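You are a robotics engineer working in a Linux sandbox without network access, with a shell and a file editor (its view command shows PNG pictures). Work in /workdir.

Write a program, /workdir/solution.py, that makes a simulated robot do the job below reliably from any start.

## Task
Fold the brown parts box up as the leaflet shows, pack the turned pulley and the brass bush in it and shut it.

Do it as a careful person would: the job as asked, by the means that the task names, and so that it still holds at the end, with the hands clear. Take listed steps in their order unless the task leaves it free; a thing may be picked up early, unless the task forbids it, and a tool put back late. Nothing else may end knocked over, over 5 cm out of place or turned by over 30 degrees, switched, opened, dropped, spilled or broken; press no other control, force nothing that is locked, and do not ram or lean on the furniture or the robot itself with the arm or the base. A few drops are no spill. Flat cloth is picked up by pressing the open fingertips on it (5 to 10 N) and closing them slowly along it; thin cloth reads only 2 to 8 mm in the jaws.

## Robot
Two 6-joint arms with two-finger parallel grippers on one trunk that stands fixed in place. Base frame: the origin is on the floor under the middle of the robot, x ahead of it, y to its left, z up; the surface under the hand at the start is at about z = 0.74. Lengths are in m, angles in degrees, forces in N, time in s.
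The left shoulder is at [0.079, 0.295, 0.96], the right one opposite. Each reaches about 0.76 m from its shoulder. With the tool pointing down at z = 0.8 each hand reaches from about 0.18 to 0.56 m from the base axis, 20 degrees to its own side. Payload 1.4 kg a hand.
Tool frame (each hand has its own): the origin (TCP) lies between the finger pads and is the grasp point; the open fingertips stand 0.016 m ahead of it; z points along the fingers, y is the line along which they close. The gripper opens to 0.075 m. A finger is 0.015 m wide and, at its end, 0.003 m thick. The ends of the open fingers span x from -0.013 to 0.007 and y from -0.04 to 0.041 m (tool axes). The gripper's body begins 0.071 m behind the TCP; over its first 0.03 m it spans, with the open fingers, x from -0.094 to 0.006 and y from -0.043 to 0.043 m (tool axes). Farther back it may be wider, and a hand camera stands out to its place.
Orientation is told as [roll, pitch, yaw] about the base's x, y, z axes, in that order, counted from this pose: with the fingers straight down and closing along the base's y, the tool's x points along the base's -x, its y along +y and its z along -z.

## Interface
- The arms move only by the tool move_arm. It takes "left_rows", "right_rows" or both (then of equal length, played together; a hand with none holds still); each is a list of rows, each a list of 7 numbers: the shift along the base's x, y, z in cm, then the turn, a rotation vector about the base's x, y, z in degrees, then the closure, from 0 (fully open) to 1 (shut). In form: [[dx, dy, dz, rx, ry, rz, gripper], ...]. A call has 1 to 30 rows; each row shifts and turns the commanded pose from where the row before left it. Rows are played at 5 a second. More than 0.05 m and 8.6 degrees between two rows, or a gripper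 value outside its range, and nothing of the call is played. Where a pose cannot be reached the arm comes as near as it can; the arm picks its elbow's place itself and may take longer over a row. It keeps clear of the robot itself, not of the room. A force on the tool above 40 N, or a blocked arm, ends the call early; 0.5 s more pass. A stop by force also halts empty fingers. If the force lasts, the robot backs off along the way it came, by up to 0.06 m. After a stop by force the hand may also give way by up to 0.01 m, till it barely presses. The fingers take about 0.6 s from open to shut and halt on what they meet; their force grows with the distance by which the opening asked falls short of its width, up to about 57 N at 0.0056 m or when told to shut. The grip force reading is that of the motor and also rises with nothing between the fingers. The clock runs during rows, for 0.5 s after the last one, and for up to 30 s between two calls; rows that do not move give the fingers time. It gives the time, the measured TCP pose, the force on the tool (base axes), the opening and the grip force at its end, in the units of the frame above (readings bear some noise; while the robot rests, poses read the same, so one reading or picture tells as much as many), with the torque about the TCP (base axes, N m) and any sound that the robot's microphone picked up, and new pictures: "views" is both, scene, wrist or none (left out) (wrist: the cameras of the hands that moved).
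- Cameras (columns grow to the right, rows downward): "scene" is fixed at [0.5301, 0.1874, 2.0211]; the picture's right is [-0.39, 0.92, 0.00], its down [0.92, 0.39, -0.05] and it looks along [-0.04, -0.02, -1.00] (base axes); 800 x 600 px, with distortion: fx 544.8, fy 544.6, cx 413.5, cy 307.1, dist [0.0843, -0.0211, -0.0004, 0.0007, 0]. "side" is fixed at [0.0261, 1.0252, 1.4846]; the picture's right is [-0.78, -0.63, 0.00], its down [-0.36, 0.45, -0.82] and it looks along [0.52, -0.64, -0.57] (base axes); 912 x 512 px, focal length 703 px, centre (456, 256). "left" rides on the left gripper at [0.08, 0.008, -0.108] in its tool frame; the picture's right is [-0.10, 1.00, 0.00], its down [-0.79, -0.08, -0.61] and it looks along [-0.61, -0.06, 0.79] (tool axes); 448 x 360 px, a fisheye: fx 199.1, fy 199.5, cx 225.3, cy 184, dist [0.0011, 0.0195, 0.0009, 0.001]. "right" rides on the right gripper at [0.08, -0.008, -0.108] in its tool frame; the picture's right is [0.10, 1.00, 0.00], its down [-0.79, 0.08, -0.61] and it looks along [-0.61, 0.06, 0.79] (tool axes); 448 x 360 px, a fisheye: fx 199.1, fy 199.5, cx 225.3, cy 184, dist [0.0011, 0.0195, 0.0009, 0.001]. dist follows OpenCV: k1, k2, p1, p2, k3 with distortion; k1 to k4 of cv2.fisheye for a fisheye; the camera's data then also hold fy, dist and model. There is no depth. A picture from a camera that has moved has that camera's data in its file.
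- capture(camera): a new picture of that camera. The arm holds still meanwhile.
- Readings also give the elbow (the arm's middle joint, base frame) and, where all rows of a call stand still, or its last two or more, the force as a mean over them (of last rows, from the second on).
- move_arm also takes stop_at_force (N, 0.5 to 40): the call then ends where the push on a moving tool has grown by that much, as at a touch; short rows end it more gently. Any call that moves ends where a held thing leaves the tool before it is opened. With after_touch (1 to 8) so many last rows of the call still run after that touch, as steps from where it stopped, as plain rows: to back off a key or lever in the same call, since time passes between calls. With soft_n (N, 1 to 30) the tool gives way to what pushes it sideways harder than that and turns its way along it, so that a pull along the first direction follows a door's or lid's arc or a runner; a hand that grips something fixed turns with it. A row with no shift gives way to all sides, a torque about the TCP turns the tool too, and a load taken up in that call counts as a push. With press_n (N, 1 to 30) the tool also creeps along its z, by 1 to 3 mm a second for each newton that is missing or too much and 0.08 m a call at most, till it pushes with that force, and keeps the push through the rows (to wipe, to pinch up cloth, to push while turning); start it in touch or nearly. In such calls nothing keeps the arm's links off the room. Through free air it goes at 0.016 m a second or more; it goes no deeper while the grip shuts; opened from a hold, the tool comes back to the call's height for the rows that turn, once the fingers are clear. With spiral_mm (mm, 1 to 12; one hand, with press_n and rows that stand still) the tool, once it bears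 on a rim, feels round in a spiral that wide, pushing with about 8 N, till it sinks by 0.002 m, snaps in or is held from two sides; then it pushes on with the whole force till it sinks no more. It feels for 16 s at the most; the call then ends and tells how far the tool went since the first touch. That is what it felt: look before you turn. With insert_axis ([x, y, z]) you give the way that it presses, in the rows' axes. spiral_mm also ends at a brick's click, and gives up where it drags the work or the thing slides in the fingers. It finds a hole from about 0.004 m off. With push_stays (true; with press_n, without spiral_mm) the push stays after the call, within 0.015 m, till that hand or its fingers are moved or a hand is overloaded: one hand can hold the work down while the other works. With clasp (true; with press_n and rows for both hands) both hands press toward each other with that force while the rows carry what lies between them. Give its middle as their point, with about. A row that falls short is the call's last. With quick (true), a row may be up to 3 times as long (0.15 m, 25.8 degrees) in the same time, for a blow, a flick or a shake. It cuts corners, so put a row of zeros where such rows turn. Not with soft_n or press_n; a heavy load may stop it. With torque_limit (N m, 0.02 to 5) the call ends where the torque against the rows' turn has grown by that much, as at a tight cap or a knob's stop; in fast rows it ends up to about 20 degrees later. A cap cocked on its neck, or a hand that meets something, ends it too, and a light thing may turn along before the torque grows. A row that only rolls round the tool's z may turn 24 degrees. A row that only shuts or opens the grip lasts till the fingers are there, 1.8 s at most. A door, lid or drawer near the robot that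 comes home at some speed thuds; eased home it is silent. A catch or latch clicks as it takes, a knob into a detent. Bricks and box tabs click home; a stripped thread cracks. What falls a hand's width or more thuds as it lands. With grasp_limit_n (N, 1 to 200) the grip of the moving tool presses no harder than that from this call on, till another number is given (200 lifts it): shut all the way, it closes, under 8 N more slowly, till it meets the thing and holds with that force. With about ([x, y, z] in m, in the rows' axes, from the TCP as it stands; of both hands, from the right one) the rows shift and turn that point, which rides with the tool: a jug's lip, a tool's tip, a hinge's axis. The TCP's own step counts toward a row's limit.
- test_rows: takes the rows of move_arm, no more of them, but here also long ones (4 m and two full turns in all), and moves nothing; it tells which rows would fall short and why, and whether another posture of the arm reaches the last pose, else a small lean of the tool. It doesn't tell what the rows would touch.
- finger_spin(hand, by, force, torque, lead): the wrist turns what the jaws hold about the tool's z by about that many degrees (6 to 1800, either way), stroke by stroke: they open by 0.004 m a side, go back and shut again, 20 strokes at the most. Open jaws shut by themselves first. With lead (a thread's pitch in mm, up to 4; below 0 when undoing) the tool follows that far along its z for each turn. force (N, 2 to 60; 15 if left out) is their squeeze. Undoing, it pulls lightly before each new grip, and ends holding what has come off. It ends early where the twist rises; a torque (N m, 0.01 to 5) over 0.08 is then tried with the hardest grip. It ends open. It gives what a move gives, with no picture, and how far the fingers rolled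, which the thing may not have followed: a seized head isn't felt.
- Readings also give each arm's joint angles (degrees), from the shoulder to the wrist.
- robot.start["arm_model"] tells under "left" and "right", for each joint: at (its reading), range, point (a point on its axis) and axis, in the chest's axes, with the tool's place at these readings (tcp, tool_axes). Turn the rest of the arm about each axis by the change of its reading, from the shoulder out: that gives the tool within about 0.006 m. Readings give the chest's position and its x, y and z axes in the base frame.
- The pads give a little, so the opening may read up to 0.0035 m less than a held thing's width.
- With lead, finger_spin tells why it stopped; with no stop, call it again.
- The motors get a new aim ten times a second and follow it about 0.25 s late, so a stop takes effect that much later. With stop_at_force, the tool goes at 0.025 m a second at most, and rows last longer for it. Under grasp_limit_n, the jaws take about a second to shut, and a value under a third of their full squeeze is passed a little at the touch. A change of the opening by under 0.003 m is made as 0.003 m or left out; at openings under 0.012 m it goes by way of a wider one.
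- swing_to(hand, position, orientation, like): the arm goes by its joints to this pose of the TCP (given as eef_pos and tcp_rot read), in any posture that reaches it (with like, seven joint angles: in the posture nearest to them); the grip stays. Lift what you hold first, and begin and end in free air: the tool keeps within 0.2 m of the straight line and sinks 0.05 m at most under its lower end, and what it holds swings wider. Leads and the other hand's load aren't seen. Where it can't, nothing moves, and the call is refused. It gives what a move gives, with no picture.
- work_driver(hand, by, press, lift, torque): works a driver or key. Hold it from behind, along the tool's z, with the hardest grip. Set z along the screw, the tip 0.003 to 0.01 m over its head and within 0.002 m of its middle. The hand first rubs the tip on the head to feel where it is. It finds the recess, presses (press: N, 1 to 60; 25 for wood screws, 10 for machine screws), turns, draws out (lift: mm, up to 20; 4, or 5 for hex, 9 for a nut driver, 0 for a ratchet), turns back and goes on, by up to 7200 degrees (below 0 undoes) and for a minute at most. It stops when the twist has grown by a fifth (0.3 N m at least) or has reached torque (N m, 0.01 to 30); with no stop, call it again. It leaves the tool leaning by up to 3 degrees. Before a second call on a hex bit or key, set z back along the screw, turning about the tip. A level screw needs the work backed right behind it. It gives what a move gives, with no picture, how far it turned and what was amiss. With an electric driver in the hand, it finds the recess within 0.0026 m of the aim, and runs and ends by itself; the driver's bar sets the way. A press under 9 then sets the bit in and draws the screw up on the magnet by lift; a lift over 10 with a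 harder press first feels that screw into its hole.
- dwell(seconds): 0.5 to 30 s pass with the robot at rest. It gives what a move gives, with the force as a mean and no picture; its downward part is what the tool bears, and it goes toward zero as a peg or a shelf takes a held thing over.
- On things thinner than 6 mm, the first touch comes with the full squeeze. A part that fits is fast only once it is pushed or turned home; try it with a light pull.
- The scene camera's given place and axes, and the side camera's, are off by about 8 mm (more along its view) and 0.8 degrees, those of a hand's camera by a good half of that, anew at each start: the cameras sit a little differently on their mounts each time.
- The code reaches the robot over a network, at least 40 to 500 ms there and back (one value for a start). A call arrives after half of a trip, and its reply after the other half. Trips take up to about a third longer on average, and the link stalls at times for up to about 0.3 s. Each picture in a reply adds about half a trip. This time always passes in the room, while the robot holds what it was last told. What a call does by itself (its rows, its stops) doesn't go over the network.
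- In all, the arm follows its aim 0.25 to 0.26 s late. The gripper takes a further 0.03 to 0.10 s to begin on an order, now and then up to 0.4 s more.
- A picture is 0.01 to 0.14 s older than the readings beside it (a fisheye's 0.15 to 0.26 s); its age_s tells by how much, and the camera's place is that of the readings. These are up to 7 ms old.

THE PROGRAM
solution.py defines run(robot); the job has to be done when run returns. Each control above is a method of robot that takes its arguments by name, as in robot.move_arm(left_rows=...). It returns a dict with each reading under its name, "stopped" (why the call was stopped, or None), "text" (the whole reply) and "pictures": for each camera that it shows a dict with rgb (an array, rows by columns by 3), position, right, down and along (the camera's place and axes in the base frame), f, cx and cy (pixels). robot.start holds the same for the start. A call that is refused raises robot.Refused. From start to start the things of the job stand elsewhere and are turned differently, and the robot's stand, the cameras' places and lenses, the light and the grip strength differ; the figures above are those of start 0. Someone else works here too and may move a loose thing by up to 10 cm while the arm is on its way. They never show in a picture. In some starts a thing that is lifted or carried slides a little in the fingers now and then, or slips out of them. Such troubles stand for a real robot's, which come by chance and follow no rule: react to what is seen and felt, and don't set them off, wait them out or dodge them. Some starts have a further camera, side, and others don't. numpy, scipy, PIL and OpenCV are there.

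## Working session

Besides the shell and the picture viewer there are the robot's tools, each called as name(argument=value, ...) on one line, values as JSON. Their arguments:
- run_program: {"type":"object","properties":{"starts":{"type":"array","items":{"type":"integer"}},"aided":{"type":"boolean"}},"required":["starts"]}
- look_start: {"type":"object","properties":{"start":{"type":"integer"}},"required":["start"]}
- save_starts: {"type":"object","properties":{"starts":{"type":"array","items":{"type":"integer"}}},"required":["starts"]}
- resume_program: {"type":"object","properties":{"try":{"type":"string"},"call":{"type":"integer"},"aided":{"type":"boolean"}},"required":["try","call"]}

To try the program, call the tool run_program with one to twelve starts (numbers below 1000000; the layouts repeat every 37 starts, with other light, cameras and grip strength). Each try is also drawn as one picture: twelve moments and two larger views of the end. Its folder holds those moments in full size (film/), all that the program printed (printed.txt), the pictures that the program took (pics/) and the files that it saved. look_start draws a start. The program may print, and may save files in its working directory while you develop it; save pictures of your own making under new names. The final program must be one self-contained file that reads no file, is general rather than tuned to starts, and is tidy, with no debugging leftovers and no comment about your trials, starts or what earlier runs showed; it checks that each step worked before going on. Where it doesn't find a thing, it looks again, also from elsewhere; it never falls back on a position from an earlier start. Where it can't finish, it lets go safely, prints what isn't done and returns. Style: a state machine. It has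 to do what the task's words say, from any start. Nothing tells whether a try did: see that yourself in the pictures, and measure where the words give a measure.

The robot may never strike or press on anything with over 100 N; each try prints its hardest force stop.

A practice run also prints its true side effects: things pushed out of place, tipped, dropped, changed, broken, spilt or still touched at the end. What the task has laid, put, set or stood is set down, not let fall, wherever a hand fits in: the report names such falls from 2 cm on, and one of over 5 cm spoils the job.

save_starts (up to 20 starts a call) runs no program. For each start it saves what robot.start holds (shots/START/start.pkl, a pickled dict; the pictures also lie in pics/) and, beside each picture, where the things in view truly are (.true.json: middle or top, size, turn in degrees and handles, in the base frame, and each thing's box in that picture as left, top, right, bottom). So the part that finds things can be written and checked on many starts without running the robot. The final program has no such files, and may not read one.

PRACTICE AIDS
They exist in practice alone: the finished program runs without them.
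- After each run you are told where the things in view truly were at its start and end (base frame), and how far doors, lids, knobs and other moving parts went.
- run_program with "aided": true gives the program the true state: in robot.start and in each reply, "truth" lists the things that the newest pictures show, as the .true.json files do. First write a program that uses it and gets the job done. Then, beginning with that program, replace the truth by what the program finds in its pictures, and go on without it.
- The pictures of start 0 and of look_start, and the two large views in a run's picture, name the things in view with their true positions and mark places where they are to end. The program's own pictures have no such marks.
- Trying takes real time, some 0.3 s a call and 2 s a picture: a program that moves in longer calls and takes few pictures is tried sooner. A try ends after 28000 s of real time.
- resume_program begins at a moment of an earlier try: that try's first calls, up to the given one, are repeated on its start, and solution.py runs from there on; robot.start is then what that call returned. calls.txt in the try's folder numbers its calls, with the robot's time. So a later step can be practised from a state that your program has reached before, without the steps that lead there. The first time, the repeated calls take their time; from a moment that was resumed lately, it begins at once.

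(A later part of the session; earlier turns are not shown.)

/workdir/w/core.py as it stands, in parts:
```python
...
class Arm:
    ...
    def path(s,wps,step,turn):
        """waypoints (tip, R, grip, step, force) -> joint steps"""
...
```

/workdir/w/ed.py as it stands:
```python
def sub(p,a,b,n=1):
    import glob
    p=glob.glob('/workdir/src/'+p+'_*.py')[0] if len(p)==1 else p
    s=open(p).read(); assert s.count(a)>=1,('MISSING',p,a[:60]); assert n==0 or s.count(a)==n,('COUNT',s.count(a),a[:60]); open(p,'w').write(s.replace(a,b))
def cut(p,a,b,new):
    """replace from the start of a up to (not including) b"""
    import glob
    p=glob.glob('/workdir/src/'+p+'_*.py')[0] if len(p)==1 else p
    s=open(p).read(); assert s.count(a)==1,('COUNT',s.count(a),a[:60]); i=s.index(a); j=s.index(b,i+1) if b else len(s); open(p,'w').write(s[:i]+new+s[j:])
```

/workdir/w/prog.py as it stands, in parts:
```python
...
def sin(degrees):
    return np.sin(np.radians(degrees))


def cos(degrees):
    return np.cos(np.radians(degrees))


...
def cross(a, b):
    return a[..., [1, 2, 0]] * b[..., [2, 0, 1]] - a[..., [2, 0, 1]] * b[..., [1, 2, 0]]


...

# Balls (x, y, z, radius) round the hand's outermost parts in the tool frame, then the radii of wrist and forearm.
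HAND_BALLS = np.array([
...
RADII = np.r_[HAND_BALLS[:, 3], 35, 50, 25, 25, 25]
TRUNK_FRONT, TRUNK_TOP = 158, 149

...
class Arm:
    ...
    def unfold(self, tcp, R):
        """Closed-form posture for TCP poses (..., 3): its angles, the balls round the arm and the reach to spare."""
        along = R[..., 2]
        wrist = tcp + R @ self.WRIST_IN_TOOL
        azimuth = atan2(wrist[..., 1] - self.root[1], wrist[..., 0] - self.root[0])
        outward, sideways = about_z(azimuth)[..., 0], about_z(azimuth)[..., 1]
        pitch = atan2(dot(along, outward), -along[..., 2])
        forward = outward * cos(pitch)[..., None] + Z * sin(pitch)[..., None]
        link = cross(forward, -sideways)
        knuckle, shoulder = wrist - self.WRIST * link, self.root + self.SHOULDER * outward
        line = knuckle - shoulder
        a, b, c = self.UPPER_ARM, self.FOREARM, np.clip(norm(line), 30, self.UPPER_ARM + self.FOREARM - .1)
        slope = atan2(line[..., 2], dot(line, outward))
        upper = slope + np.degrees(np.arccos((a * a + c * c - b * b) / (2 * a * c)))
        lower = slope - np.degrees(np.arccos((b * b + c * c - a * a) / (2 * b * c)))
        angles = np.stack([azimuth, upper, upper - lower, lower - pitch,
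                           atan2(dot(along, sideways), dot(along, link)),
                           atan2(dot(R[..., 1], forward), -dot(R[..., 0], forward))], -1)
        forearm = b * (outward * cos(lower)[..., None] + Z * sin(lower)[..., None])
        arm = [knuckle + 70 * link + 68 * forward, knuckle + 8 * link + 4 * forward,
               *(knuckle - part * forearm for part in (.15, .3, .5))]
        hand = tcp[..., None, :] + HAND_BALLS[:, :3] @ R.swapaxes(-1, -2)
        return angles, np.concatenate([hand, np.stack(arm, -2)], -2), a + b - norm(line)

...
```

```bash
cd /workdir && cat src/h_hands.py
```

```text
# ---------------------------------------------------------------- looking and handling

class Hands:
    """What the robot can do at the box and with the parts."""

    def __init__(self, robot):
        self.room = Room()
        self.rig = Rig(robot, self.room)
        self.arms = self.rig.arms
        self.box = Tracker(self.arms)
        self.planner = None
        self.parts, self.near_misses = {}, Counter()

    def go(self, hand, *poses, **options):
        self.rig.move(hand, [in_world(self.box.place, pose) for pose in poses], **options)

    def in_box(self, at):
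        return (at - vec(*self.box.place[:2])) @ about_z(self.box.place[2])

    def reaches(self, hand, pose):
        return self.rig.margin_of(hand, in_world(self.box.place, pose)) > -4

    def tip(self, hand, point=TIP):
        return self.in_box(self.arms[hand].measured(point).at)

    def view(self, hand):
        return View(self.rig.picture(hand), self.arms[hand])

    def fly(self, hand, pose, rest=0):
        self.mind_the_box()
        self.rig.fly(hand, pose, rest)

    def park(self, *hands):
        self.mind_the_box()
        for hand in hands:
            self.rig.park(hand)

    def mind_the_box(self):
        if self.box.place is not None:
            self.rig.clutter = np.vstack([self.box.points(), *(at + 20 * Z for at in self.parts.values())])

    def viewpoint(self, hand, at, tilts=(0, 15, 30), spin=0, lean=0):
        """The pose nearest to a world point that the hand can take."""
        arm = self.arms[hand]
        for near in sorted(at + grid(span(160, 32), span(224, 32), [0]), key=lambda near: norm(near - at)):
            for tilt in tilts:
                pose = outward(arm, near, tilt, spin, lean, 0)
                if self.rig.margin_of(hand, pose) > 15 and self.rig.apart(hand, pose) > 15:
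                    return pose
        raise NoWay(f'the {hand} hand has no room to look')

    def look(self, hand, guesses=({},), at=vec(0, 30, 150)):
        """Finds the box from above a point of it, else from other places, else anywhere on the table."""
        views = []
        for shift in (0, 0, 0), (-60, 0, 50), (0, 0, 110):
            target = placed(self.box.place, [at])[0] + shift
            self.fly(hand, self.viewpoint(hand, np.maximum(target, (0, -np.inf, self.box.points()[:, 2].max() + 50))), 3)
            views.append(self.view(hand))
            if self.box.locate(views[-1], guesses):
                return
        last = self.box.place
        for self.box.place in self.box.search(views + [View(self.rig.picture('scene'))]):
            if any(self.box.locate(view, guesses) for view in views):
                return
        self.box.place = last
        raise Setback('the box does not show as expected')

    def above(self, hand, pose, height):
        """A world pose raised by a height, or by less where the arm's reach ends."""
        heights = np.linspace(height, .6 * height, 5)
        return raised(pose, max(heights, key=lambda z: min(self.rig.margin_of(hand, raised(pose, z)), 3)))

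    def approach(self, hand, pose, height=100):
        """Goes above a pose at the box and makes sure from there that the box is still in its place."""
        before = self.box.place
        pose = self.above(hand, in_world(before, pose), height)
        self.fly(hand, pose, 3)
        if not self.box.locate(self.view(hand)):
            self.look(hand)
            self.fly(hand, pose)
        if distance(self.box.place, before) > 25:
            raise Setback('the box has been moved')

    def hold(self, hand, pose, force=-18 * Z, height=100):
        self.approach(hand, pose, height)
        self.go(hand, raised(pose, 10, step=20), pose._replace(step=5), pose._replace(force=force), rest=1)
        if norm((self.tip(hand) - pose.at) * (.5, .5, 1)) > 14:
            raise Setback(f'the {hand} hand has no hold on the box')

    def withdraw(self, hand, length=70):
        """Takes the force off and draws the fingers back the way they point."""
        pose = self.arms[hand].aimed()
        self.rig.move(hand, [pose, pose._replace(at=pose.at - length * pose.turn[:, 2], step=15)])

    def let_go(self, hand):
        self.withdraw(hand)
        self.park(hand)

    # -------- moving the box

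    def push_blank(self, goal):
        (hand, tilt, spin), way, after = self.planner.push(self.box.place, goal, list(self.parts.values()))
        poses = [outward(self.arms[hand], at, tilt, spin, opening=0)._replace(force=-2.5 * Z, step=10) for at in way]
        before = self.box.place
        self.park(other(hand))
        self.fly(hand, self.above(hand, poses[0], 100), 3)
        if self.box.locate(self.view(hand), calibrate=True) and distance(self.box.place, before) > 12:
            return
        self.rig.move(hand, [raised(poses[0], 12, step=20), raised(poses[0], 0, step=5), *poses], rest=1)
        back = poses[-1]._replace(at=way[-1] + 8 * (way[-2] - way[-1]) / norm(way[-2] - way[-1]))
        self.rig.move(hand, [raised(back, 0), self.above(hand, back, 50)])
        self.box.place, self.box.anchor = after, None
        self.look(hand)

    def carry_box(self, goal):
        hand, sx, flip, places = self.planner.carry(self.box.place, goal)
        self.park(other(hand))
        self.approach(hand, wall_pinch(sx, flip, 40), 80)
        self.go(hand, wall_pinch(sx, flip, 40))
        self.pinch_card(hand, wall_pinch(sx, flip))
        self.rig.move(hand, [in_world(place, wall_pinch(sx, flip, lift=1)) for place in places[1:]], rest=2)
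        self.box.place = places[-1]
        self.go(hand, wall_pinch(sx, flip, 25))
        self.rig.move(hand, [self.above(hand, in_world(self.box.place, wall_pinch(sx, flip, 25)), 60)])
        self.look(hand)

    def pinch_card(self, hand, pose):
        self.go(hand, pose, rest=3)
        if not 1 < self.arms[hand].opening < 4.5:
            raise Setback(f'the {hand} hand has missed the card')

    def bring_to(self, station):
        """Pushes the flat blank, or carries the box by a side, to where both hands can do a stage's work."""
        for _ in range(14):
            if self.planner.suits(station, self.box.place, self.near_misses[station]):
                return
            self.near_misses[station] += distance(self.box.place, self.planner.places[station]) < 70
            walled = all(self.box.angles.get(fold.name, 0) > 70 for fold in SIDES.values())
            (self.carry_box if walled else self.push_blank)(self.planner.places[station])
        raise Setback('the box does not get to its place')

    # -------- folding

    def poke(self, hand, fold, top, push, grow=0):
        """Lifts a flat panel by its cut edge till the crease keeps it a little off the table."""
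        self.go(hand, fold.beyond(11, 12, step=20), fold.beyond(7, 0), fold.beyond(7, 0, force=-3 * Z),
                fold.beyond(0, 0, force=-3 * Z - 2 * fold.out), fold.beyond(0, 0, force=-4 * Z - push * fold.out))
        lead = reached = 0
        for goal in top / 2, top * .8, *[top] * 5:
            poses = [fold.poke(angle, np.interp(angle, [33, 48], [push, 7]), min(1.5, angle / 15) + lead, grow)
                     for angle in sweep(reached, goal, 4)[1:]]
            self.go(hand, *poses, rest=1)
            at = self.tip(hand, poses[-1].point)
            radius, angle = fold.polar(at)
            if radius < fold.length - 15:
                self.go(hand, fold.pose(at + 2 * Z, fold.POKE_LEAN), fold.beyond(25, at[2] + 2, step=12))
                return False
            if angle > top - 2:
                break
            lead, reached = lead + .08 * (goal - angle), goal
        self.rig.wait(4)
        self.go(hand, fold.poke(top, 3, 0, grow), fold.poke(.75 * top, 2, 0, grow), fold.poke(.5 * top, 1, 0, grow),
                fold.beyond(25, .7 * fold.length * sin(top), step=12))
        return angle > top - 10

    def fold_over(self, hand, fold):
        """Folds a panel from where it is far enough over to spring back to its place, and looks at the result."""
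        start = self.box.angles.get(fold.name, 0)
        self.park(hand)
        self.hold(other(hand), fold.holder, fold.holding)
        if start < 25:
            self.approach(hand, fold.beyond(10, 0))
            any(self.poke(hand, fold, 33, fold.thrust + more) for more in (0, 2, 4))
            self.go(hand, fold.beyond(9, 7, fold.lean, step=10), fold.beyond(7, 0, fold.lean, -3 * Z), rest=1)
            start, error = 9, Z * np.clip(self.tip(hand, fold.push(0).point)[2] - .3, -3, 3)
            entry = [fold.beyond(6, 1, fold.lean), fold.push(start, load=0)]
        else:
            entry, error = [fold.push(start, load=0, gap=15)], 0
            self.approach(hand, entry[0], 60)
        angles = np.r_[np.arange(start, 40, 6), np.arange(max(start, 40), fold.end, 8), fold.end]
        self.go(hand, *(pose._replace(at=pose.at + error) for pose in entry + [fold.push(angle, start) for angle in angles]),
                rest=1)
        self.rig.wait(8)
        self.go(hand, *(fold.push(angle, load=0) for angle in np.linspace(fold.end, .6 * fold.end - 14, 6)))
        self.box.angles[fold.name] = springs_back_to(fold.end)
        self.withdraw(hand)
        self.withdraw(other(hand))
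        watcher = other(hand) if fold.end > 120 else hand
        self.park(other(watcher))
        self.look(watcher, between({fold.name: (0, 112)}), fold.hinge - 70 * fold.out + 150 * Z)
        return self.box.angles[fold.name]

    def turn_ear(self, sx, sy):
        """Pinches an ear and turns it past its place, with a new grip if the wrist's range ends."""
        hand, name = SIDE_NAME[sx], f'{SIDE_NAME[sx]} {END_NAME[sy]} ear'
        top, end = 148 if sy > 0 else 140, 0
        self.park(hand)
        self.hold(other(hand), ear_holder(sx, sy))
        while end < top - 5:
            start = self.box.angles.get(name, 0)
            angles = sweep(start, top, 4)
            counts = {flip: np.cumprod([self.reaches(hand, ear_pinch(sx, sy, angle, flip)) for angle in angles]).sum()
                      for flip in (1, -1)}
            flip = max(counts, key=counts.get)
            end = angles[max(counts[flip] - 1, 0)]
            rest = springs_back_to(end)
            if rest < start + 10:
                raise Setback(f'the {hand} hand cannot turn the {name}')
            self.approach(hand, ear_pinch(sx, sy, start, flip, 45), 75)
            self.go(hand, ear_pinch(sx, sy, start, flip, 45))
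            self.pinch_card(hand, ear_pinch(sx, sy, start, flip))
            self.go(hand, *(ear_pinch(sx, sy, angle, flip) for angle in sweep(start, end, 7)), rest=1)
            self.rig.wait(8)
            self.go(hand, *(ear_pinch(sx, sy, angle, flip) for angle in sweep(end, rest, 7)),
                    ear_pinch(sx, sy, rest, flip, side=92))
            self.go(hand, ear_pinch(sx, sy, rest, flip, 25, side=90))
            self.go(hand, ear_pinch(sx, sy, rest, flip, 25, 55, side=90))
            self.box.angles[name] = rest
        self.let_go(other(hand))

    # -------- the parts

    def spot_part(self, view, part, middle, reach):
        """The part's place if it shows clearly in this view."""
        def allowed(points):
            return (self.room.on_table(points) > 5) & (self.room.from_leaflet(points) > 30)

        at, clarity = find_part(view, part, middle, reach, allowed=allowed)
        return at if clarity > part.clarity else None

    def find(self, part):
        """Looks for a part where it was last seen, then over the table's right half and the box."""
        spots = [self.parts[part.name]] if part.name in self.parts else []
        self.park('left')
        for at in spots + [vec(350, -250), vec(520, -200), vec(400, 0), vec(280, -100)]:
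            self.fly('right', self.viewpoint('right', at + Z * max(150, self.box.points()[:, 2].max() + 40)), 3)
            found = self.spot_part(self.view('right'), part, at, 170)
            if found is not None:
                self.parts[part.name] = found
                return found
        self.parts.pop(part.name, None)
        raise Setback(f'the {part.name} is nowhere to be seen')

    def grip_for(self, part, tilts):
        """The pose with the least tilt in which the open fingers come down clear of other things."""
        at = self.parts[part.name]
        others = np.vstack([self.box.points(), *(place for name, place in self.parts.items() if name != part.name)])
        for tilt in tilts:
            poses = [Pose(at + part.grip * Z, pointing(azimuth(self.arms['right'], at) + spin, tilt=tilt), FULL_OPENING, step=8)
                     for spin in (0, 25, -25, 50, -50, 80, -80)]
            poses = [pose for pose in poses if min(self.rig.margin_of('right', raised(pose, z)) for z in (0, 60)) > 5]
            if poses:
                return tilt, max(poses, key=lambda pose: min(45, *(
                    norm(others - pose.at - y * pose.turn[:, 1]).min() for y in (-42, 42))))
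        raise Setback(f'the {part.name} is out of reach')

    def come_down(self, pose, height):
        """Stops above a world pose, and gives the pose to aim at in order to arrive there."""
        above = raised(pose, height, step=12)
        self.rig.move('right', [above], rest=1)
        return shifted(pose, *np.clip(above.at - self.arms['right'].measured().at, -5, 5) * (1, 1, 0))

    def pick(self, part, tilts):
        self.find(part)
        for _ in range(4):
            tilt, pose = self.grip_for(part, tilts)
            self.fly('right', raised(pose, 60), 3)
            found = self.spot_part(self.view('right'), part, pose.at, 130)
            if found is not None and norm(found - self.parts[part.name]) < 9:
                break
            self.find(part)
        else:
            raise Setback(f'the {part.name} does not stay in its place')
        pose = self.come_down(pose, 20)
        self.rig.move('right', [pose], rest=1)
        self.rig.move('right', [pose._replace(opening=0)], rest=4, grasp_limit_n=20)
        self.rig.move('right', [pose._replace(opening=0)], rest=1, grasp_limit_n=200)
        if abs(self.arms['right'].opening - part.width) > 5 and abs(self.arms['right'].opening - part.flange) > 3:
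            raise Setback(f'the fingers have missed the {part.name}')
        self.rig.carrying = True
        del self.parts[part.name]
        return tilt, pose._replace(opening=0)

    def set_down(self, part, start, end, height):
        """Carries the held part from one world pose to another at a height, and lets it go there."""
        arm = self.arms['right']
        self.rig.move('right', [raised(start, height, step=15)])
        self.rig.move('right', [raised(end, height + start.at[2] - end.at[2], step=25)], rest=1)
        if arm.opening < part.width - 8:
            raise Dropped(f'the {part.name} has slipped out of the fingers')
        end = self.come_down(end, 15)
        self.rig.move('right', [end._replace(force=-1.5 * Z, step=4)], rest=1)
        self.rig.carrying = False
        opening = arm.opening + 12
        self.rig.move('right', [end._replace(opening=opening)], rest=2)
        self.rig.move('right', [raised(end, height, opening=opening, step=15)])
        self.parts[part.name] = end.at * (1, 1, 0)

    def put_aside(self, part, area):
        tilt, start = self.pick(part, (PACKING_TILT, 5, 25, -10, 35, -20, -28))
        spot = self.planner.spot(area, start.at, tilt, self.parts.values())
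        self.set_down(part, start, outward(self.arms['right'], spot + part.grip * Z, tilt, opening=0), 30)
```

```bash
cd /workdir && cat src/j_job.py
```

```text
# ---------------------------------------------------------------- the job

class Job(Hands):
    """A state machine: each state does one step, checks it and names the next state. After a setback the hands
    back off and the state begins again from what is seen."""

    TRIES = 5
    GOALS = {'survey': 'the box is not folded, the parts are not packed and the box is not shut',
             'pack': 'the parts are not both packed and the box is not shut',
             'shut': 'the box is not shut'}
    CALIBRATION = ((0, 0, 130, 0, 0, 0), (-40, 40, 90, -15, 50, 15), (-40, -40, 70, 20, 70, -15), (30, 0, 60, 25, -20, 25),
                   (0, 50, 60, -10, -70, -25), (-60, -40, 60, 15, -50, 0), (0, 0, 60, 30, 0, -25))

    def __init__(self, robot):
        super().__init__(robot)
        self.views = [View(robot.start['pictures'][hand], self.arms[hand]) for hand in HANDS]
        self.setbacks, self.undone = Counter(), self.GOALS['survey']
        self.packed = set()

    def run(self, state='survey'):
        while state != 'done':
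            self.undone = self.GOALS.get(state, self.undone)
            try:
                state = self.enter(state)
            except (Setback, self.rig.robot.Refused) as setback:
                print(f'{state}: {setback}')
                self.setbacks[state] += 1
                self.back_off()
                if self.setbacks[state] >= self.TRIES:
                    print(f'Stopped at the step "{state}": {self.undone}.')
                    return
        print('The box is folded, packed and shut.')

    def enter(self, state):
        return getattr(self, state)()

    def back_off(self):
        """Lets go of everything and takes the hands out of the way."""
        for hand, arm in self.arms.items():
            if self.rig.carrying and hand == 'right' and arm.opening > 20:
                with suppress(Setback):
                    pose = arm.measured()
                    self.rig.move(hand, [raised(pose, 4 - pose.at[2], opening=0, step=5)], stop_at_force=8)
        self.rig.carrying = False
        for hand, arm in self.arms.items():
            with suppress(Setback):
                pose = arm.measured()
                opening = pose.opening + 14 if arm.aim.opening < pose.opening - .8 else pose.opening
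                self.rig.move(hand, [pose._replace(opening=min(opening, FULL_OPENING))], rest=3, grasp_limit_n=200)
                if pose.at[2] < 160:
                    self.withdraw(hand)
        for hand in HANDS:
            with suppress(Setback):
                self.park(hand)

    # -------- getting ready

    def survey(self):
        """Looks at the table from high up and finds the flat blank."""
        def lookout(arm, heading, radius):
            return outward(arm, vec(*arm.root[:2], 290) + about_z(heading)[:, 0] * radius, 16, opening=0)

        for hand, arm in self.arms.items():
            self.rig.move(hand, [lookout(arm, azimuth(arm, arm.aimed().at), 260)])
        for heading, radius in (20, 200), (-35, 220):
            for side, (hand, arm) in zip((1, -1), self.arms.items()):
                self.rig.fly(hand, lookout(arm, side * heading, radius), 3)
                self.views.append(self.view(hand))
        for self.box.place in self.box.search(self.views + [View(self.rig.picture('scene'))]):
            if sum(self.box.locate(view.refresh(), calibrate=True) for view in self.views[::-1]) >= 2:
                self.room.draw([view.refresh() for view in self.views], self.box.place)
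                return 'calibrate'
        self.box.place = None
        raise Setback('the flat blank is nowhere to be seen')

    def study_blank(self, rounds):
        """Looks at the flat blank in many postures, from which the arms' errors follow."""
        for hand in HANDS:
            side = 1 if hand == 'left' else -1
            self.park(other(hand))
            for x, y, z, tilt, spin, lean in rounds:
                at = vec(*self.box.place[:2]) + (x, side * (y + 30), z)
                with suppress(NoWay):
                    self.fly(hand, self.viewpoint(hand, at, (tilt, tilt + 12), side * spin, side * lean), 3)
                    self.views.append(self.view(hand))
                    self.box.locate(self.views[-1], calibrate=True)
            if self.box.lessons[hand] < 3:
                raise Setback(f'the {hand} camera does not see the blank well')

    def calibrate(self):
        self.study_blank(self.CALIBRATION[:4])
        self.room.draw([view.refresh() for view in self.views], self.box.place)
        self.planner = Planner(self.rig, self.room)
        return 'clear'

    def clear(self):
        """Finds the parts and sets them down where the folding won't sweep them away."""
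        for part in PARTS:
            seen = (self.spot_part(view, part, vec(400, -120), 280) for view in self.views[::-1] if view.arm.hand == 'right')
            if part.name not in self.parts and (at := next((at for at in seen if at is not None), None)) is not None:
                self.parts[part.name] = at
        area = self.planner.work_area(self.box.place)
        for part in PARTS:
            at = self.parts[part.name] if part.name in self.parts else self.find(part)
            if area.query(at)[0] < 60 or self.planner.reach('right', at, PACKING_TILT) < 10:
                self.put_aside(part, area)
        return 'place'

    def place(self):
        self.park('right')
        self.look('left')
        self.bring_to('sides')
        self.study_blank(self.CALIBRATION[1:])
        return 'sides'

    # -------- the leaflet's steps

    def sides(self):
        for hand, fold in SIDES.items():
            if self.box.angles.get(fold.name, 0) < 81:
                self.bring_to('sides')
                if self.fold_over(hand, fold) < 81:
                    raise Setback(f'the {fold.name} does not stand')
                self.box.angles.update({f'{hand} {end} ear': -20 for end in END_NAME.values()})
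        return 'ears'

    def ears(self):
        for sx, sy in product((1, -1), (-1, 1)):
            name = f'{SIDE_NAME[sx]} {END_NAME[sy]} ear'
            if self.box.angles[name] < 70:
                self.bring_to('ears')
                self.turn_ear(sx, sy)
        return 'front_wall'

    def front_angles(self):
        """The angles of the front wall, and of the inner wall against it."""
        wall, top, inner = (self.box.angles.get(name, 0) for name in ROLLED)
        return wall, top + inner

    def look_at_front(self):
        guesses = [dict(zip(ROLLED, (wall, min(bend, 45), max(bend - 45, 0))))
                   for wall in range(0, 90, 10) for bend in range(0, 130, 15)]
        self.look('right', guesses + [ROLLED], vec(-70, -110, 150))
        return self.front_angles()

    def front_wall(self):
        """Lifts the front wall and the inner wall off the table, so that the jaws get round them."""
        self.bring_to('front')
        self.park('right')
        self.hold('left', INNER_WALL.holder, INNER_WALL.holding)
        if self.front_angles()[1] < 25:
            self.approach('right', INNER_WALL.beyond(10, 0))
            self.poke('right', INNER_WALL, INNER_WALL.end, INNER_WALL.thrust, 4)
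            self.box.angles['wall top'] = 41
            if self.look_at_front()[1] < 25:
                raise Setback('the inner wall is still flat')
        wall = self.front_angles()[0]
        if wall < 35:
            fold = FRONT_WALL
            self.fly('right', in_world(self.box.place, fold.beyond(65, 100, fold.lean)))
            self.go('right', fold.beyond(65, 12, fold.lean, step=20), rest=1)
            if wall < 10:
                self.go('right', *CURL, rest=1)
                self.rig.wait(5)
            self.go('right', fold.beyond(25, 15, fold.lean, step=10), fold.beyond(15, 2, fold.lean), rest=1)
            self.go('right', fold.beyond(0, 2, fold.lean),
                    *(fold.push(angle, 14) for angle in np.linspace(14, fold.end, 10)), rest=1)
            self.rig.wait(8)
            self.go('right', fold.push(70, 14, 0), fold.push(55, 14, 0), fold.push(45, 14, 0, 15), fold.beyond(30, 45, fold.lean))
            self.box.angles['front wall'] = springs_back_to(86)
            if self.look_at_front()[0] < 35:
                raise Setback('the front wall does not stay up')
        self.withdraw('left')
        return 'roll'

    def roll(self):
        """Rolls the inner wall over the ears and presses its tabs into their slots."""
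        self.bring_to('front')
        self.hold('left', ROLL_HOLDER)
        if self.box.angles['front wall'] < 80:
            entry = roll(35, 20, 30, 55, load=0)
            self.fly('right', in_world(self.box.place, shifted(entry, 0, -20, 70)))
            self.go('right', entry._replace(step=15), rest=1)
            for pose in ROLL:
                self.go('right', pose)
            self.go('right', astride(28, 28, 3), astride(20, 33, 2), astride(9, 36), rest=1)
            self.box.angles.update(ROLLED)
        else:
            self.approach('right', astride(9, 36), 80)
        seated = any(self.seat_tabs() for _ in range(3))
        self.go('right', astride(90, 24)._replace(step=15))
        self.let_go('left')
        if self.look_at_front()[0] < 80 or not seated:
            raise Setback('the tabs have not clicked home')
        self.box.angles.update(ROLLED)
        return 'wings'

    def seat_tabs(self):
        """A hard pinch drags the tabs to their slots; a light one lets the rear pad take the inner wall down."""
        self.rig.heard = ''
        for opening in 30, 26, 22, 18, 14, 8, 0:
            self.go('right', astride(9, opening), rest=3)
        self.press_down((8, 18))
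        self.go('right', astride(22, 24), rest=1)
        self.go('right', astride(22, 0), rest=5, grasp_limit_n=10)
        self.press_down((5, 10, 14, 18, 22) if self.arms['right'].opening < 12 else ())
        return 'click' in self.rig.heard

    def press_down(self, forces):
        """Pushes the pinched wall down till both tabs click, and opens the jaws."""
        for force in forces:
            if self.rig.heard.count('click') < 2 and self.tip('right')[2] > 6:
                self.go('right', astride(self.tip('right')[2] - 2, 0, force=-force * Z), rest=2)
        height = self.tip('right')[2]
        self.go('right', astride(height, 0), rest=1)
        self.go('right', astride(height, 24), rest=2, grasp_limit_n=200)

    def wings(self):
        """The lid's wings and flap are creased while the lid still lies on the table, which backs them."""
        for hand, fold in WINGS.items():
            if self.box.angles.get(fold.name, 0) < 86:
                self.bring_to('wings')
                if self.fold_over(hand, fold) < 86:
                    raise Setback(f'the {fold.name} does not stand')
        return 'flap'

    def flap(self):
        self.bring_to('lid')
        if self.fold_over('left', FLAP) < 40:
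            raise Setback('the flap does not stand')
        return 'back_wall'

    def look_at_lid(self):
        """The angles of the back wall and the lid."""
        hinges = {'back wall': (0, 96), 'lid': (0, 96)} if 'lid' in self.box.angles else {'back wall': (0, 96)}
        self.look('left', between(hinges, 4 * len(hinges)), vec(-120, 80, 200))
        return self.box.angles['back wall'], self.box.angles.get('lid', 0)

    def hold_wall_top(self):
        self.park('left')
        self.hold('right', TOP_HOLDER, vec(0, 2, -12), 60)

    def raise_back_wall(self):
        """Pushes the lid from behind till the back wall stands."""
        wall, lid = self.box.angles['back wall'], max(0, self.box.angles.get('lid', 0))
        entry = lid_push(wall - 8, lid, gap=5)
        self.fly('left', in_world(self.box.place, shifted(entry, 0, 60, max(0, 80 - entry.at[2]))))
        self.go('left', shifted(entry, 0, 55, 0), entry, rest=1)
        self.go('left', *(lid_push(angle, lid, .7) for angle in sweep(wall, WALL_UP, 10)), rest=1)
        return lid

    def back_wall(self):
        self.bring_to('lid')
        self.hold_wall_top()
        if self.box.angles.get('back wall', 0) < 12:
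            flap = self.box.angles['flap']
            self.approach('left', flap_pinch(0, flap, 30, 50), 50)
            self.go('left', flap_pinch(0, flap, 30, 50), flap_pinch(0, flap, 30))
            self.pinch_card('left', flap_pinch(0, flap, 0))
            lifts = [flap_pinch(angle, flap, 0) for angle in (10, 20, 26, 35, 43, 50, 55, 60)]
            lifts = [pose for pose in lifts if self.reaches('left', pose)]
            self.go('left', *lifts, rest=1)
            self.rig.wait(6)
            self.go('left', *lifts[:1:-1])
            self.go('left', flap_pinch(26, flap, 30))
            self.go('left', flap_pinch(26, flap, 30, 50))
            self.box.angles['back wall'] = 18
        lid = self.raise_back_wall()
        self.rig.wait(6)
        self.go('left', *(lid_push(angle, lid) for angle in (80, 70, 60, 50)), lid_push(45, lid, gap=25))
        self.box.angles['back wall'] = 42
        self.withdraw('left')
        self.let_go('right')
        if self.look_at_lid()[0] < 30:
            raise Setback('the back wall does not stay up')
        return 'pack'

    def inside(self, at):
        return bool(np.all(abs(self.in_box(at)[:2]) < (75, 45)))

    def pack(self):
        self.box.foreign = .2
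        for part in PARTS:
            if part.name not in self.packed:
                self.bring_to('lid')
                self.park('left')
                self.look('right')
                at = self.find(part)
                if not self.inside(at):
                    if self.planner.reach('right', at, PACKING_TILT) < 5:
                        self.put_aside(part, cKDTree(self.box.points() * (1, 1, 0)))
                    tilt, start = self.pick(part, (PACKING_TILT, 5, 22))
                    self.set_down(part, start, in_world(self.box.place, part_slot(part, tilt)), 80)
                    if not self.inside(self.find(part)):
                        raise Setback(f'the {part.name} is not in the box')
                self.packed.add(part.name)
                del self.parts[part.name]
        return 'shut'

    def shut(self):
        """The left hand brings the lid over and then backs the box; the right one tucks the flap in."""
        self.park('right')
        self.look_at_lid()
        self.bring_to('lid')
        self.hold_wall_top()
        lid = self.raise_back_wall()
        self.box.angles.update({'back wall': 60, 'lid': max(lid, 45)})
        self.go('left', *(lid_push(WALL_UP, angle, 1.5) for angle in np.linspace(lid, max(lid, 40), 5)), rest=1)
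        self.go('right', TOP_HOLDER, *(TOP_HOLDER._replace(at=vec(0, y, z)) for y, z in ((-62, 66), (-160, 70))))
        self.go('left', *(lid_push(90, angle, 1.5) for angle in (48, 55, 60)), rest=1)
        flap = self.box.angles['flap']
        self.go('right', jaws(vec(0, -140, 130), 38, 58, step=25), Tuck(55, flap).front_only(38, 58, 20),
                Tuck(55, flap).front_only(38, 58), Tuck(55, max(68, flap + 8)).front_only(38, 58), rest=1)
        self.go('left', lid_push(90, 60, gap=20), lid_push(90, 60)._replace(at=vec(0, 100, 125)),
                BACKSTOP._replace(at=vec(0, 100, 70)), BACKSTOP._replace(at=vec(0, 85, 6), step=20),
                raised(BACKSTOP, 3, step=8), BACKSTOP._replace(step=5), BACKSTOP._replace(force=-15 * Z), rest=1)
        self.tuck()
        self.go('left', BACKSTOP._replace(at=vec(0, 66, 2)), BACKSTOP._replace(at=vec(0, 130, 60)))
        self.rig.wait(8)
        self.withdraw('right')
        self.box.angles.update({'back wall': 89, 'lid': 91, 'flap': 88})
        self.park('right')
        return 'check'

    def tuck(self):
        correction = np.zeros(3)
        bending = [Tuck(lid, flap).front_only(lean, opening) for lid, flap, lean, opening in (
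            (54, 72, 36, 58), (53, 80, 32, 54), (52, 90, 28, 50), (52, 100, 25, 46), (53, 110, 24, 42))]
        lowering = [[Tuck(*angles).both() for angles in stage]
                    for stage in ([(55, 116)], [(59, 116), (63, 116)], [(66, 115), (70, 112)])]
        entering = [[Tuck(72, 108).both()]] + [[Tuck(lid, 90).rear_only(lean, opening, vec(0, *force))] for lid, lean, opening, force in (
            (73, 28, 41, (2, -2)), (75, 22, 43, (1, -3)), (77, 16, 46, (0, -3)), (79, 10, 48, (0, -3)))]
        for number, stage in enumerate([bending, *lowering, *entering]):
            self.go('right', *(pose._replace(at=pose.at + correction) for pose in stage), rest=1)
            lag = stage[-1].at - self.tip('right')
            if number <= len(lowering):
                correction += np.clip(lag * (0, .5, .5), -3, 3)
        if lag[2] < -6:
            raise Setback('the flap has not gone in')
        self.go('right', *(Tuck(lid, 90).rear_only(lean, opening, -force * Z) for lid, lean, opening, force in (
            (84, 4, 43, 3), (90, 0, 42, 4), (90, 0, 42, 7))), rest=2)

    def check(self):
        if sum(self.look_at_lid()) < 170:
            self.setbacks['shut'] += 1
            if self.setbacks['shut'] < self.TRIES:
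                return 'shut'
            raise Setback('the lid does not stay shut')
        self.park(*HANDS)
        return 'done'


def run(robot):
    Job(robot).run()
```

```bash
cd /workdir && python3 - <<'E'
import sys; sys.path.insert(0,'w')
from ed import *
cut('b',"# Balls (x, y, z, radius)","TRUNK_FRONT, TRUNK_TOP =",'''# Balls (x, y, z, radius) round the hand's outermost parts in the tool frame, then the radii of those round the arm.
HAND_BALLS = np.array([
    (-2, 0, 8, 6), (-37, 10, -43, 5), (-37, -10, -43, 5), (2, 68, -54, 4), (2, -68, -54, 4), (-95, 58, -61, 5),
    (-95, -58, -61, 5), (-66, 68, -56, 3), (-66, -68, -56, 3), (-49, 0, -157, 34), (96, 0, -118, 7),
    (33, 0, -120, 7), (-35, 0, -198, 39), (-95, 0, -104, 7)], float)
RADII = np.r_[HAND_BALLS[:, 3], 33, 36, 50, 38, 36, 83]
''')
cut('b',"        forearm = b * (outward","        hand = tcp[",'''        forearm = outward * cos(lower)[..., None] + Z * sin(lower)[..., None]
        arm = [*(knuckle + down * link + ahead * forward for down, ahead in ((87, 66), (55, 63), (2, 3))),
               *(knuckle - back * forearm + up * cross(forearm, sideways) for back, up in ((51, 19), (105, 29), (229, 42)))]
''')
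E
./build; python3 w/cf2.py | head -14; python3 w/t20.py 089_start1011/s_221 089_start29/s_252 089_start34/s_212
```

```text
802 4304 Counter({0.005: 135, 0.007: 128, 0.004: 125, 0.008: 123, 0.006: 119, 0.009: 89, 0.003: 60, 0.01: 23})
[-12.  -9.  -6.  -2.   0.   3.   8.  18.  35.]
(15, 16) 70 [-6. -2. -0.  2.  8.]
(14, 16) 53 [-9. -1.  0.  2.  6.]
(6, 14) 48 [-7. -4. -2.  1.  7.]
(5, 14) 38 [-11.  -3.  -0.   2.   7.]
(5, 15) 37 [-8. -3. -0.  5. 12.]
(7, 15) 34 [-7. -0.  1.  4. 15.]
(14, 15) 33 [-7. -3. -0.  1.  9.]
(7, 14) 33 [-9. -2.  1.  3. 11.]
(6, 16) 31 [-4. -1.  1.  3.  9.]
(5, 16) 30 [-5. -1.  1.  4. 18.]
(3, 14) 22 [-8. -5. -2.  5. 13.]
(4, 15) 22 [-10.  -1.   6.  11.  35.]
089_start1011/s_221 ears [385.   3. -90.] {'left': [-2.3, 0.2, 0.3, 3.5, -0.5, -0.8], 'right': [1.9, -0.8, 0.0, -2.6, -1.4, 1.8]}
-1 -1 140 0 true 29 (15, 16)  nominal 32 (5, 5)  cmd 35 (14, 16)
-1 -1 140 55 true 27 (14, 16)  nominal 35 (14, 16)  cmd 42 (14, 17)
-1 -1 84 0 true 65 (7, 7)  nominal 56 (15, 19)  cmd 30 (15, 19)
-1 -1 84 55 true 42 (15, 18)  nominal 28 (15, 19)  cmd 11 (15, 19)
1 -1 84 0 true 64 (16, 19)  nominal 51 (15, 17)  cmd 29 (15, 18)
1 -1 84 55 true 40 (15, 19)  nominal 28 (15, 18)  cmd 23 (15, 19)
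089_start29/s_252 ears [382. -17. -89.] {'left': [-1.1, 0.8, -0.3, -1.6, -0.3, 0.5], 'right': [0.7, -0.3, 0.2, -4.7, -0.5, -0.1]}
-1 -1 140 0 true 28 (15, 16)  nominal 35 (15, 16)  cmd 33 (14, 16)
-1 -1 140 55 true 26 (14, 16)  nominal 33 (15, 17)  cmd 38 (14, 17)
-1 -1 84 0 true 59 (16, 19)  nominal 55 (16, 19)  cmd 36 (15, 19)
-1 -1 84 55 true 35 (15, 19)  nominal 30 (15, 19)  cmd 9 (15, 19)
1 -1 84 0 true 65 (8, 8)  nominal 58 (8, 8)  cmd 43 (15, 18)
1 -1 84 55 true 45 (15, 18)  nominal 41 (15, 18)  cmd 33 (15, 19)
089_start34/s_212 ears [385.  42. 270.] {'left': [-1.1, -0.2, -0.2, -1.8, -2.3, -1.0], 'right': [-0.0, 0.3, -0.3, -3.1, -1.3, -1.2]}
-1 -1 140 0 true 30 (15, 16)  nominal 30 (15, 16)  cmd 30 (14, 16)
-1 -1 140 55 true 28 (14, 16)  nominal 29 (14, 16)  cmd 45 (14, 17)
-1 -1 84 0 true 65 (15, 18)  nominal 65 (15, 18)  cmd 46 (15, 19)
-1 -1 84 55 true 47 (15, 18)  nominal 47 (15, 18)  cmd 33 (15, 19)
1 -1 84 0 true 55 (16, 19)  nominal 52 (16, 19)  cmd 33 (16, 19)
1 -1 84 55 true 32 (15, 19)  nominal 31 (16, 19)  cmd 8 (15, 19)
```

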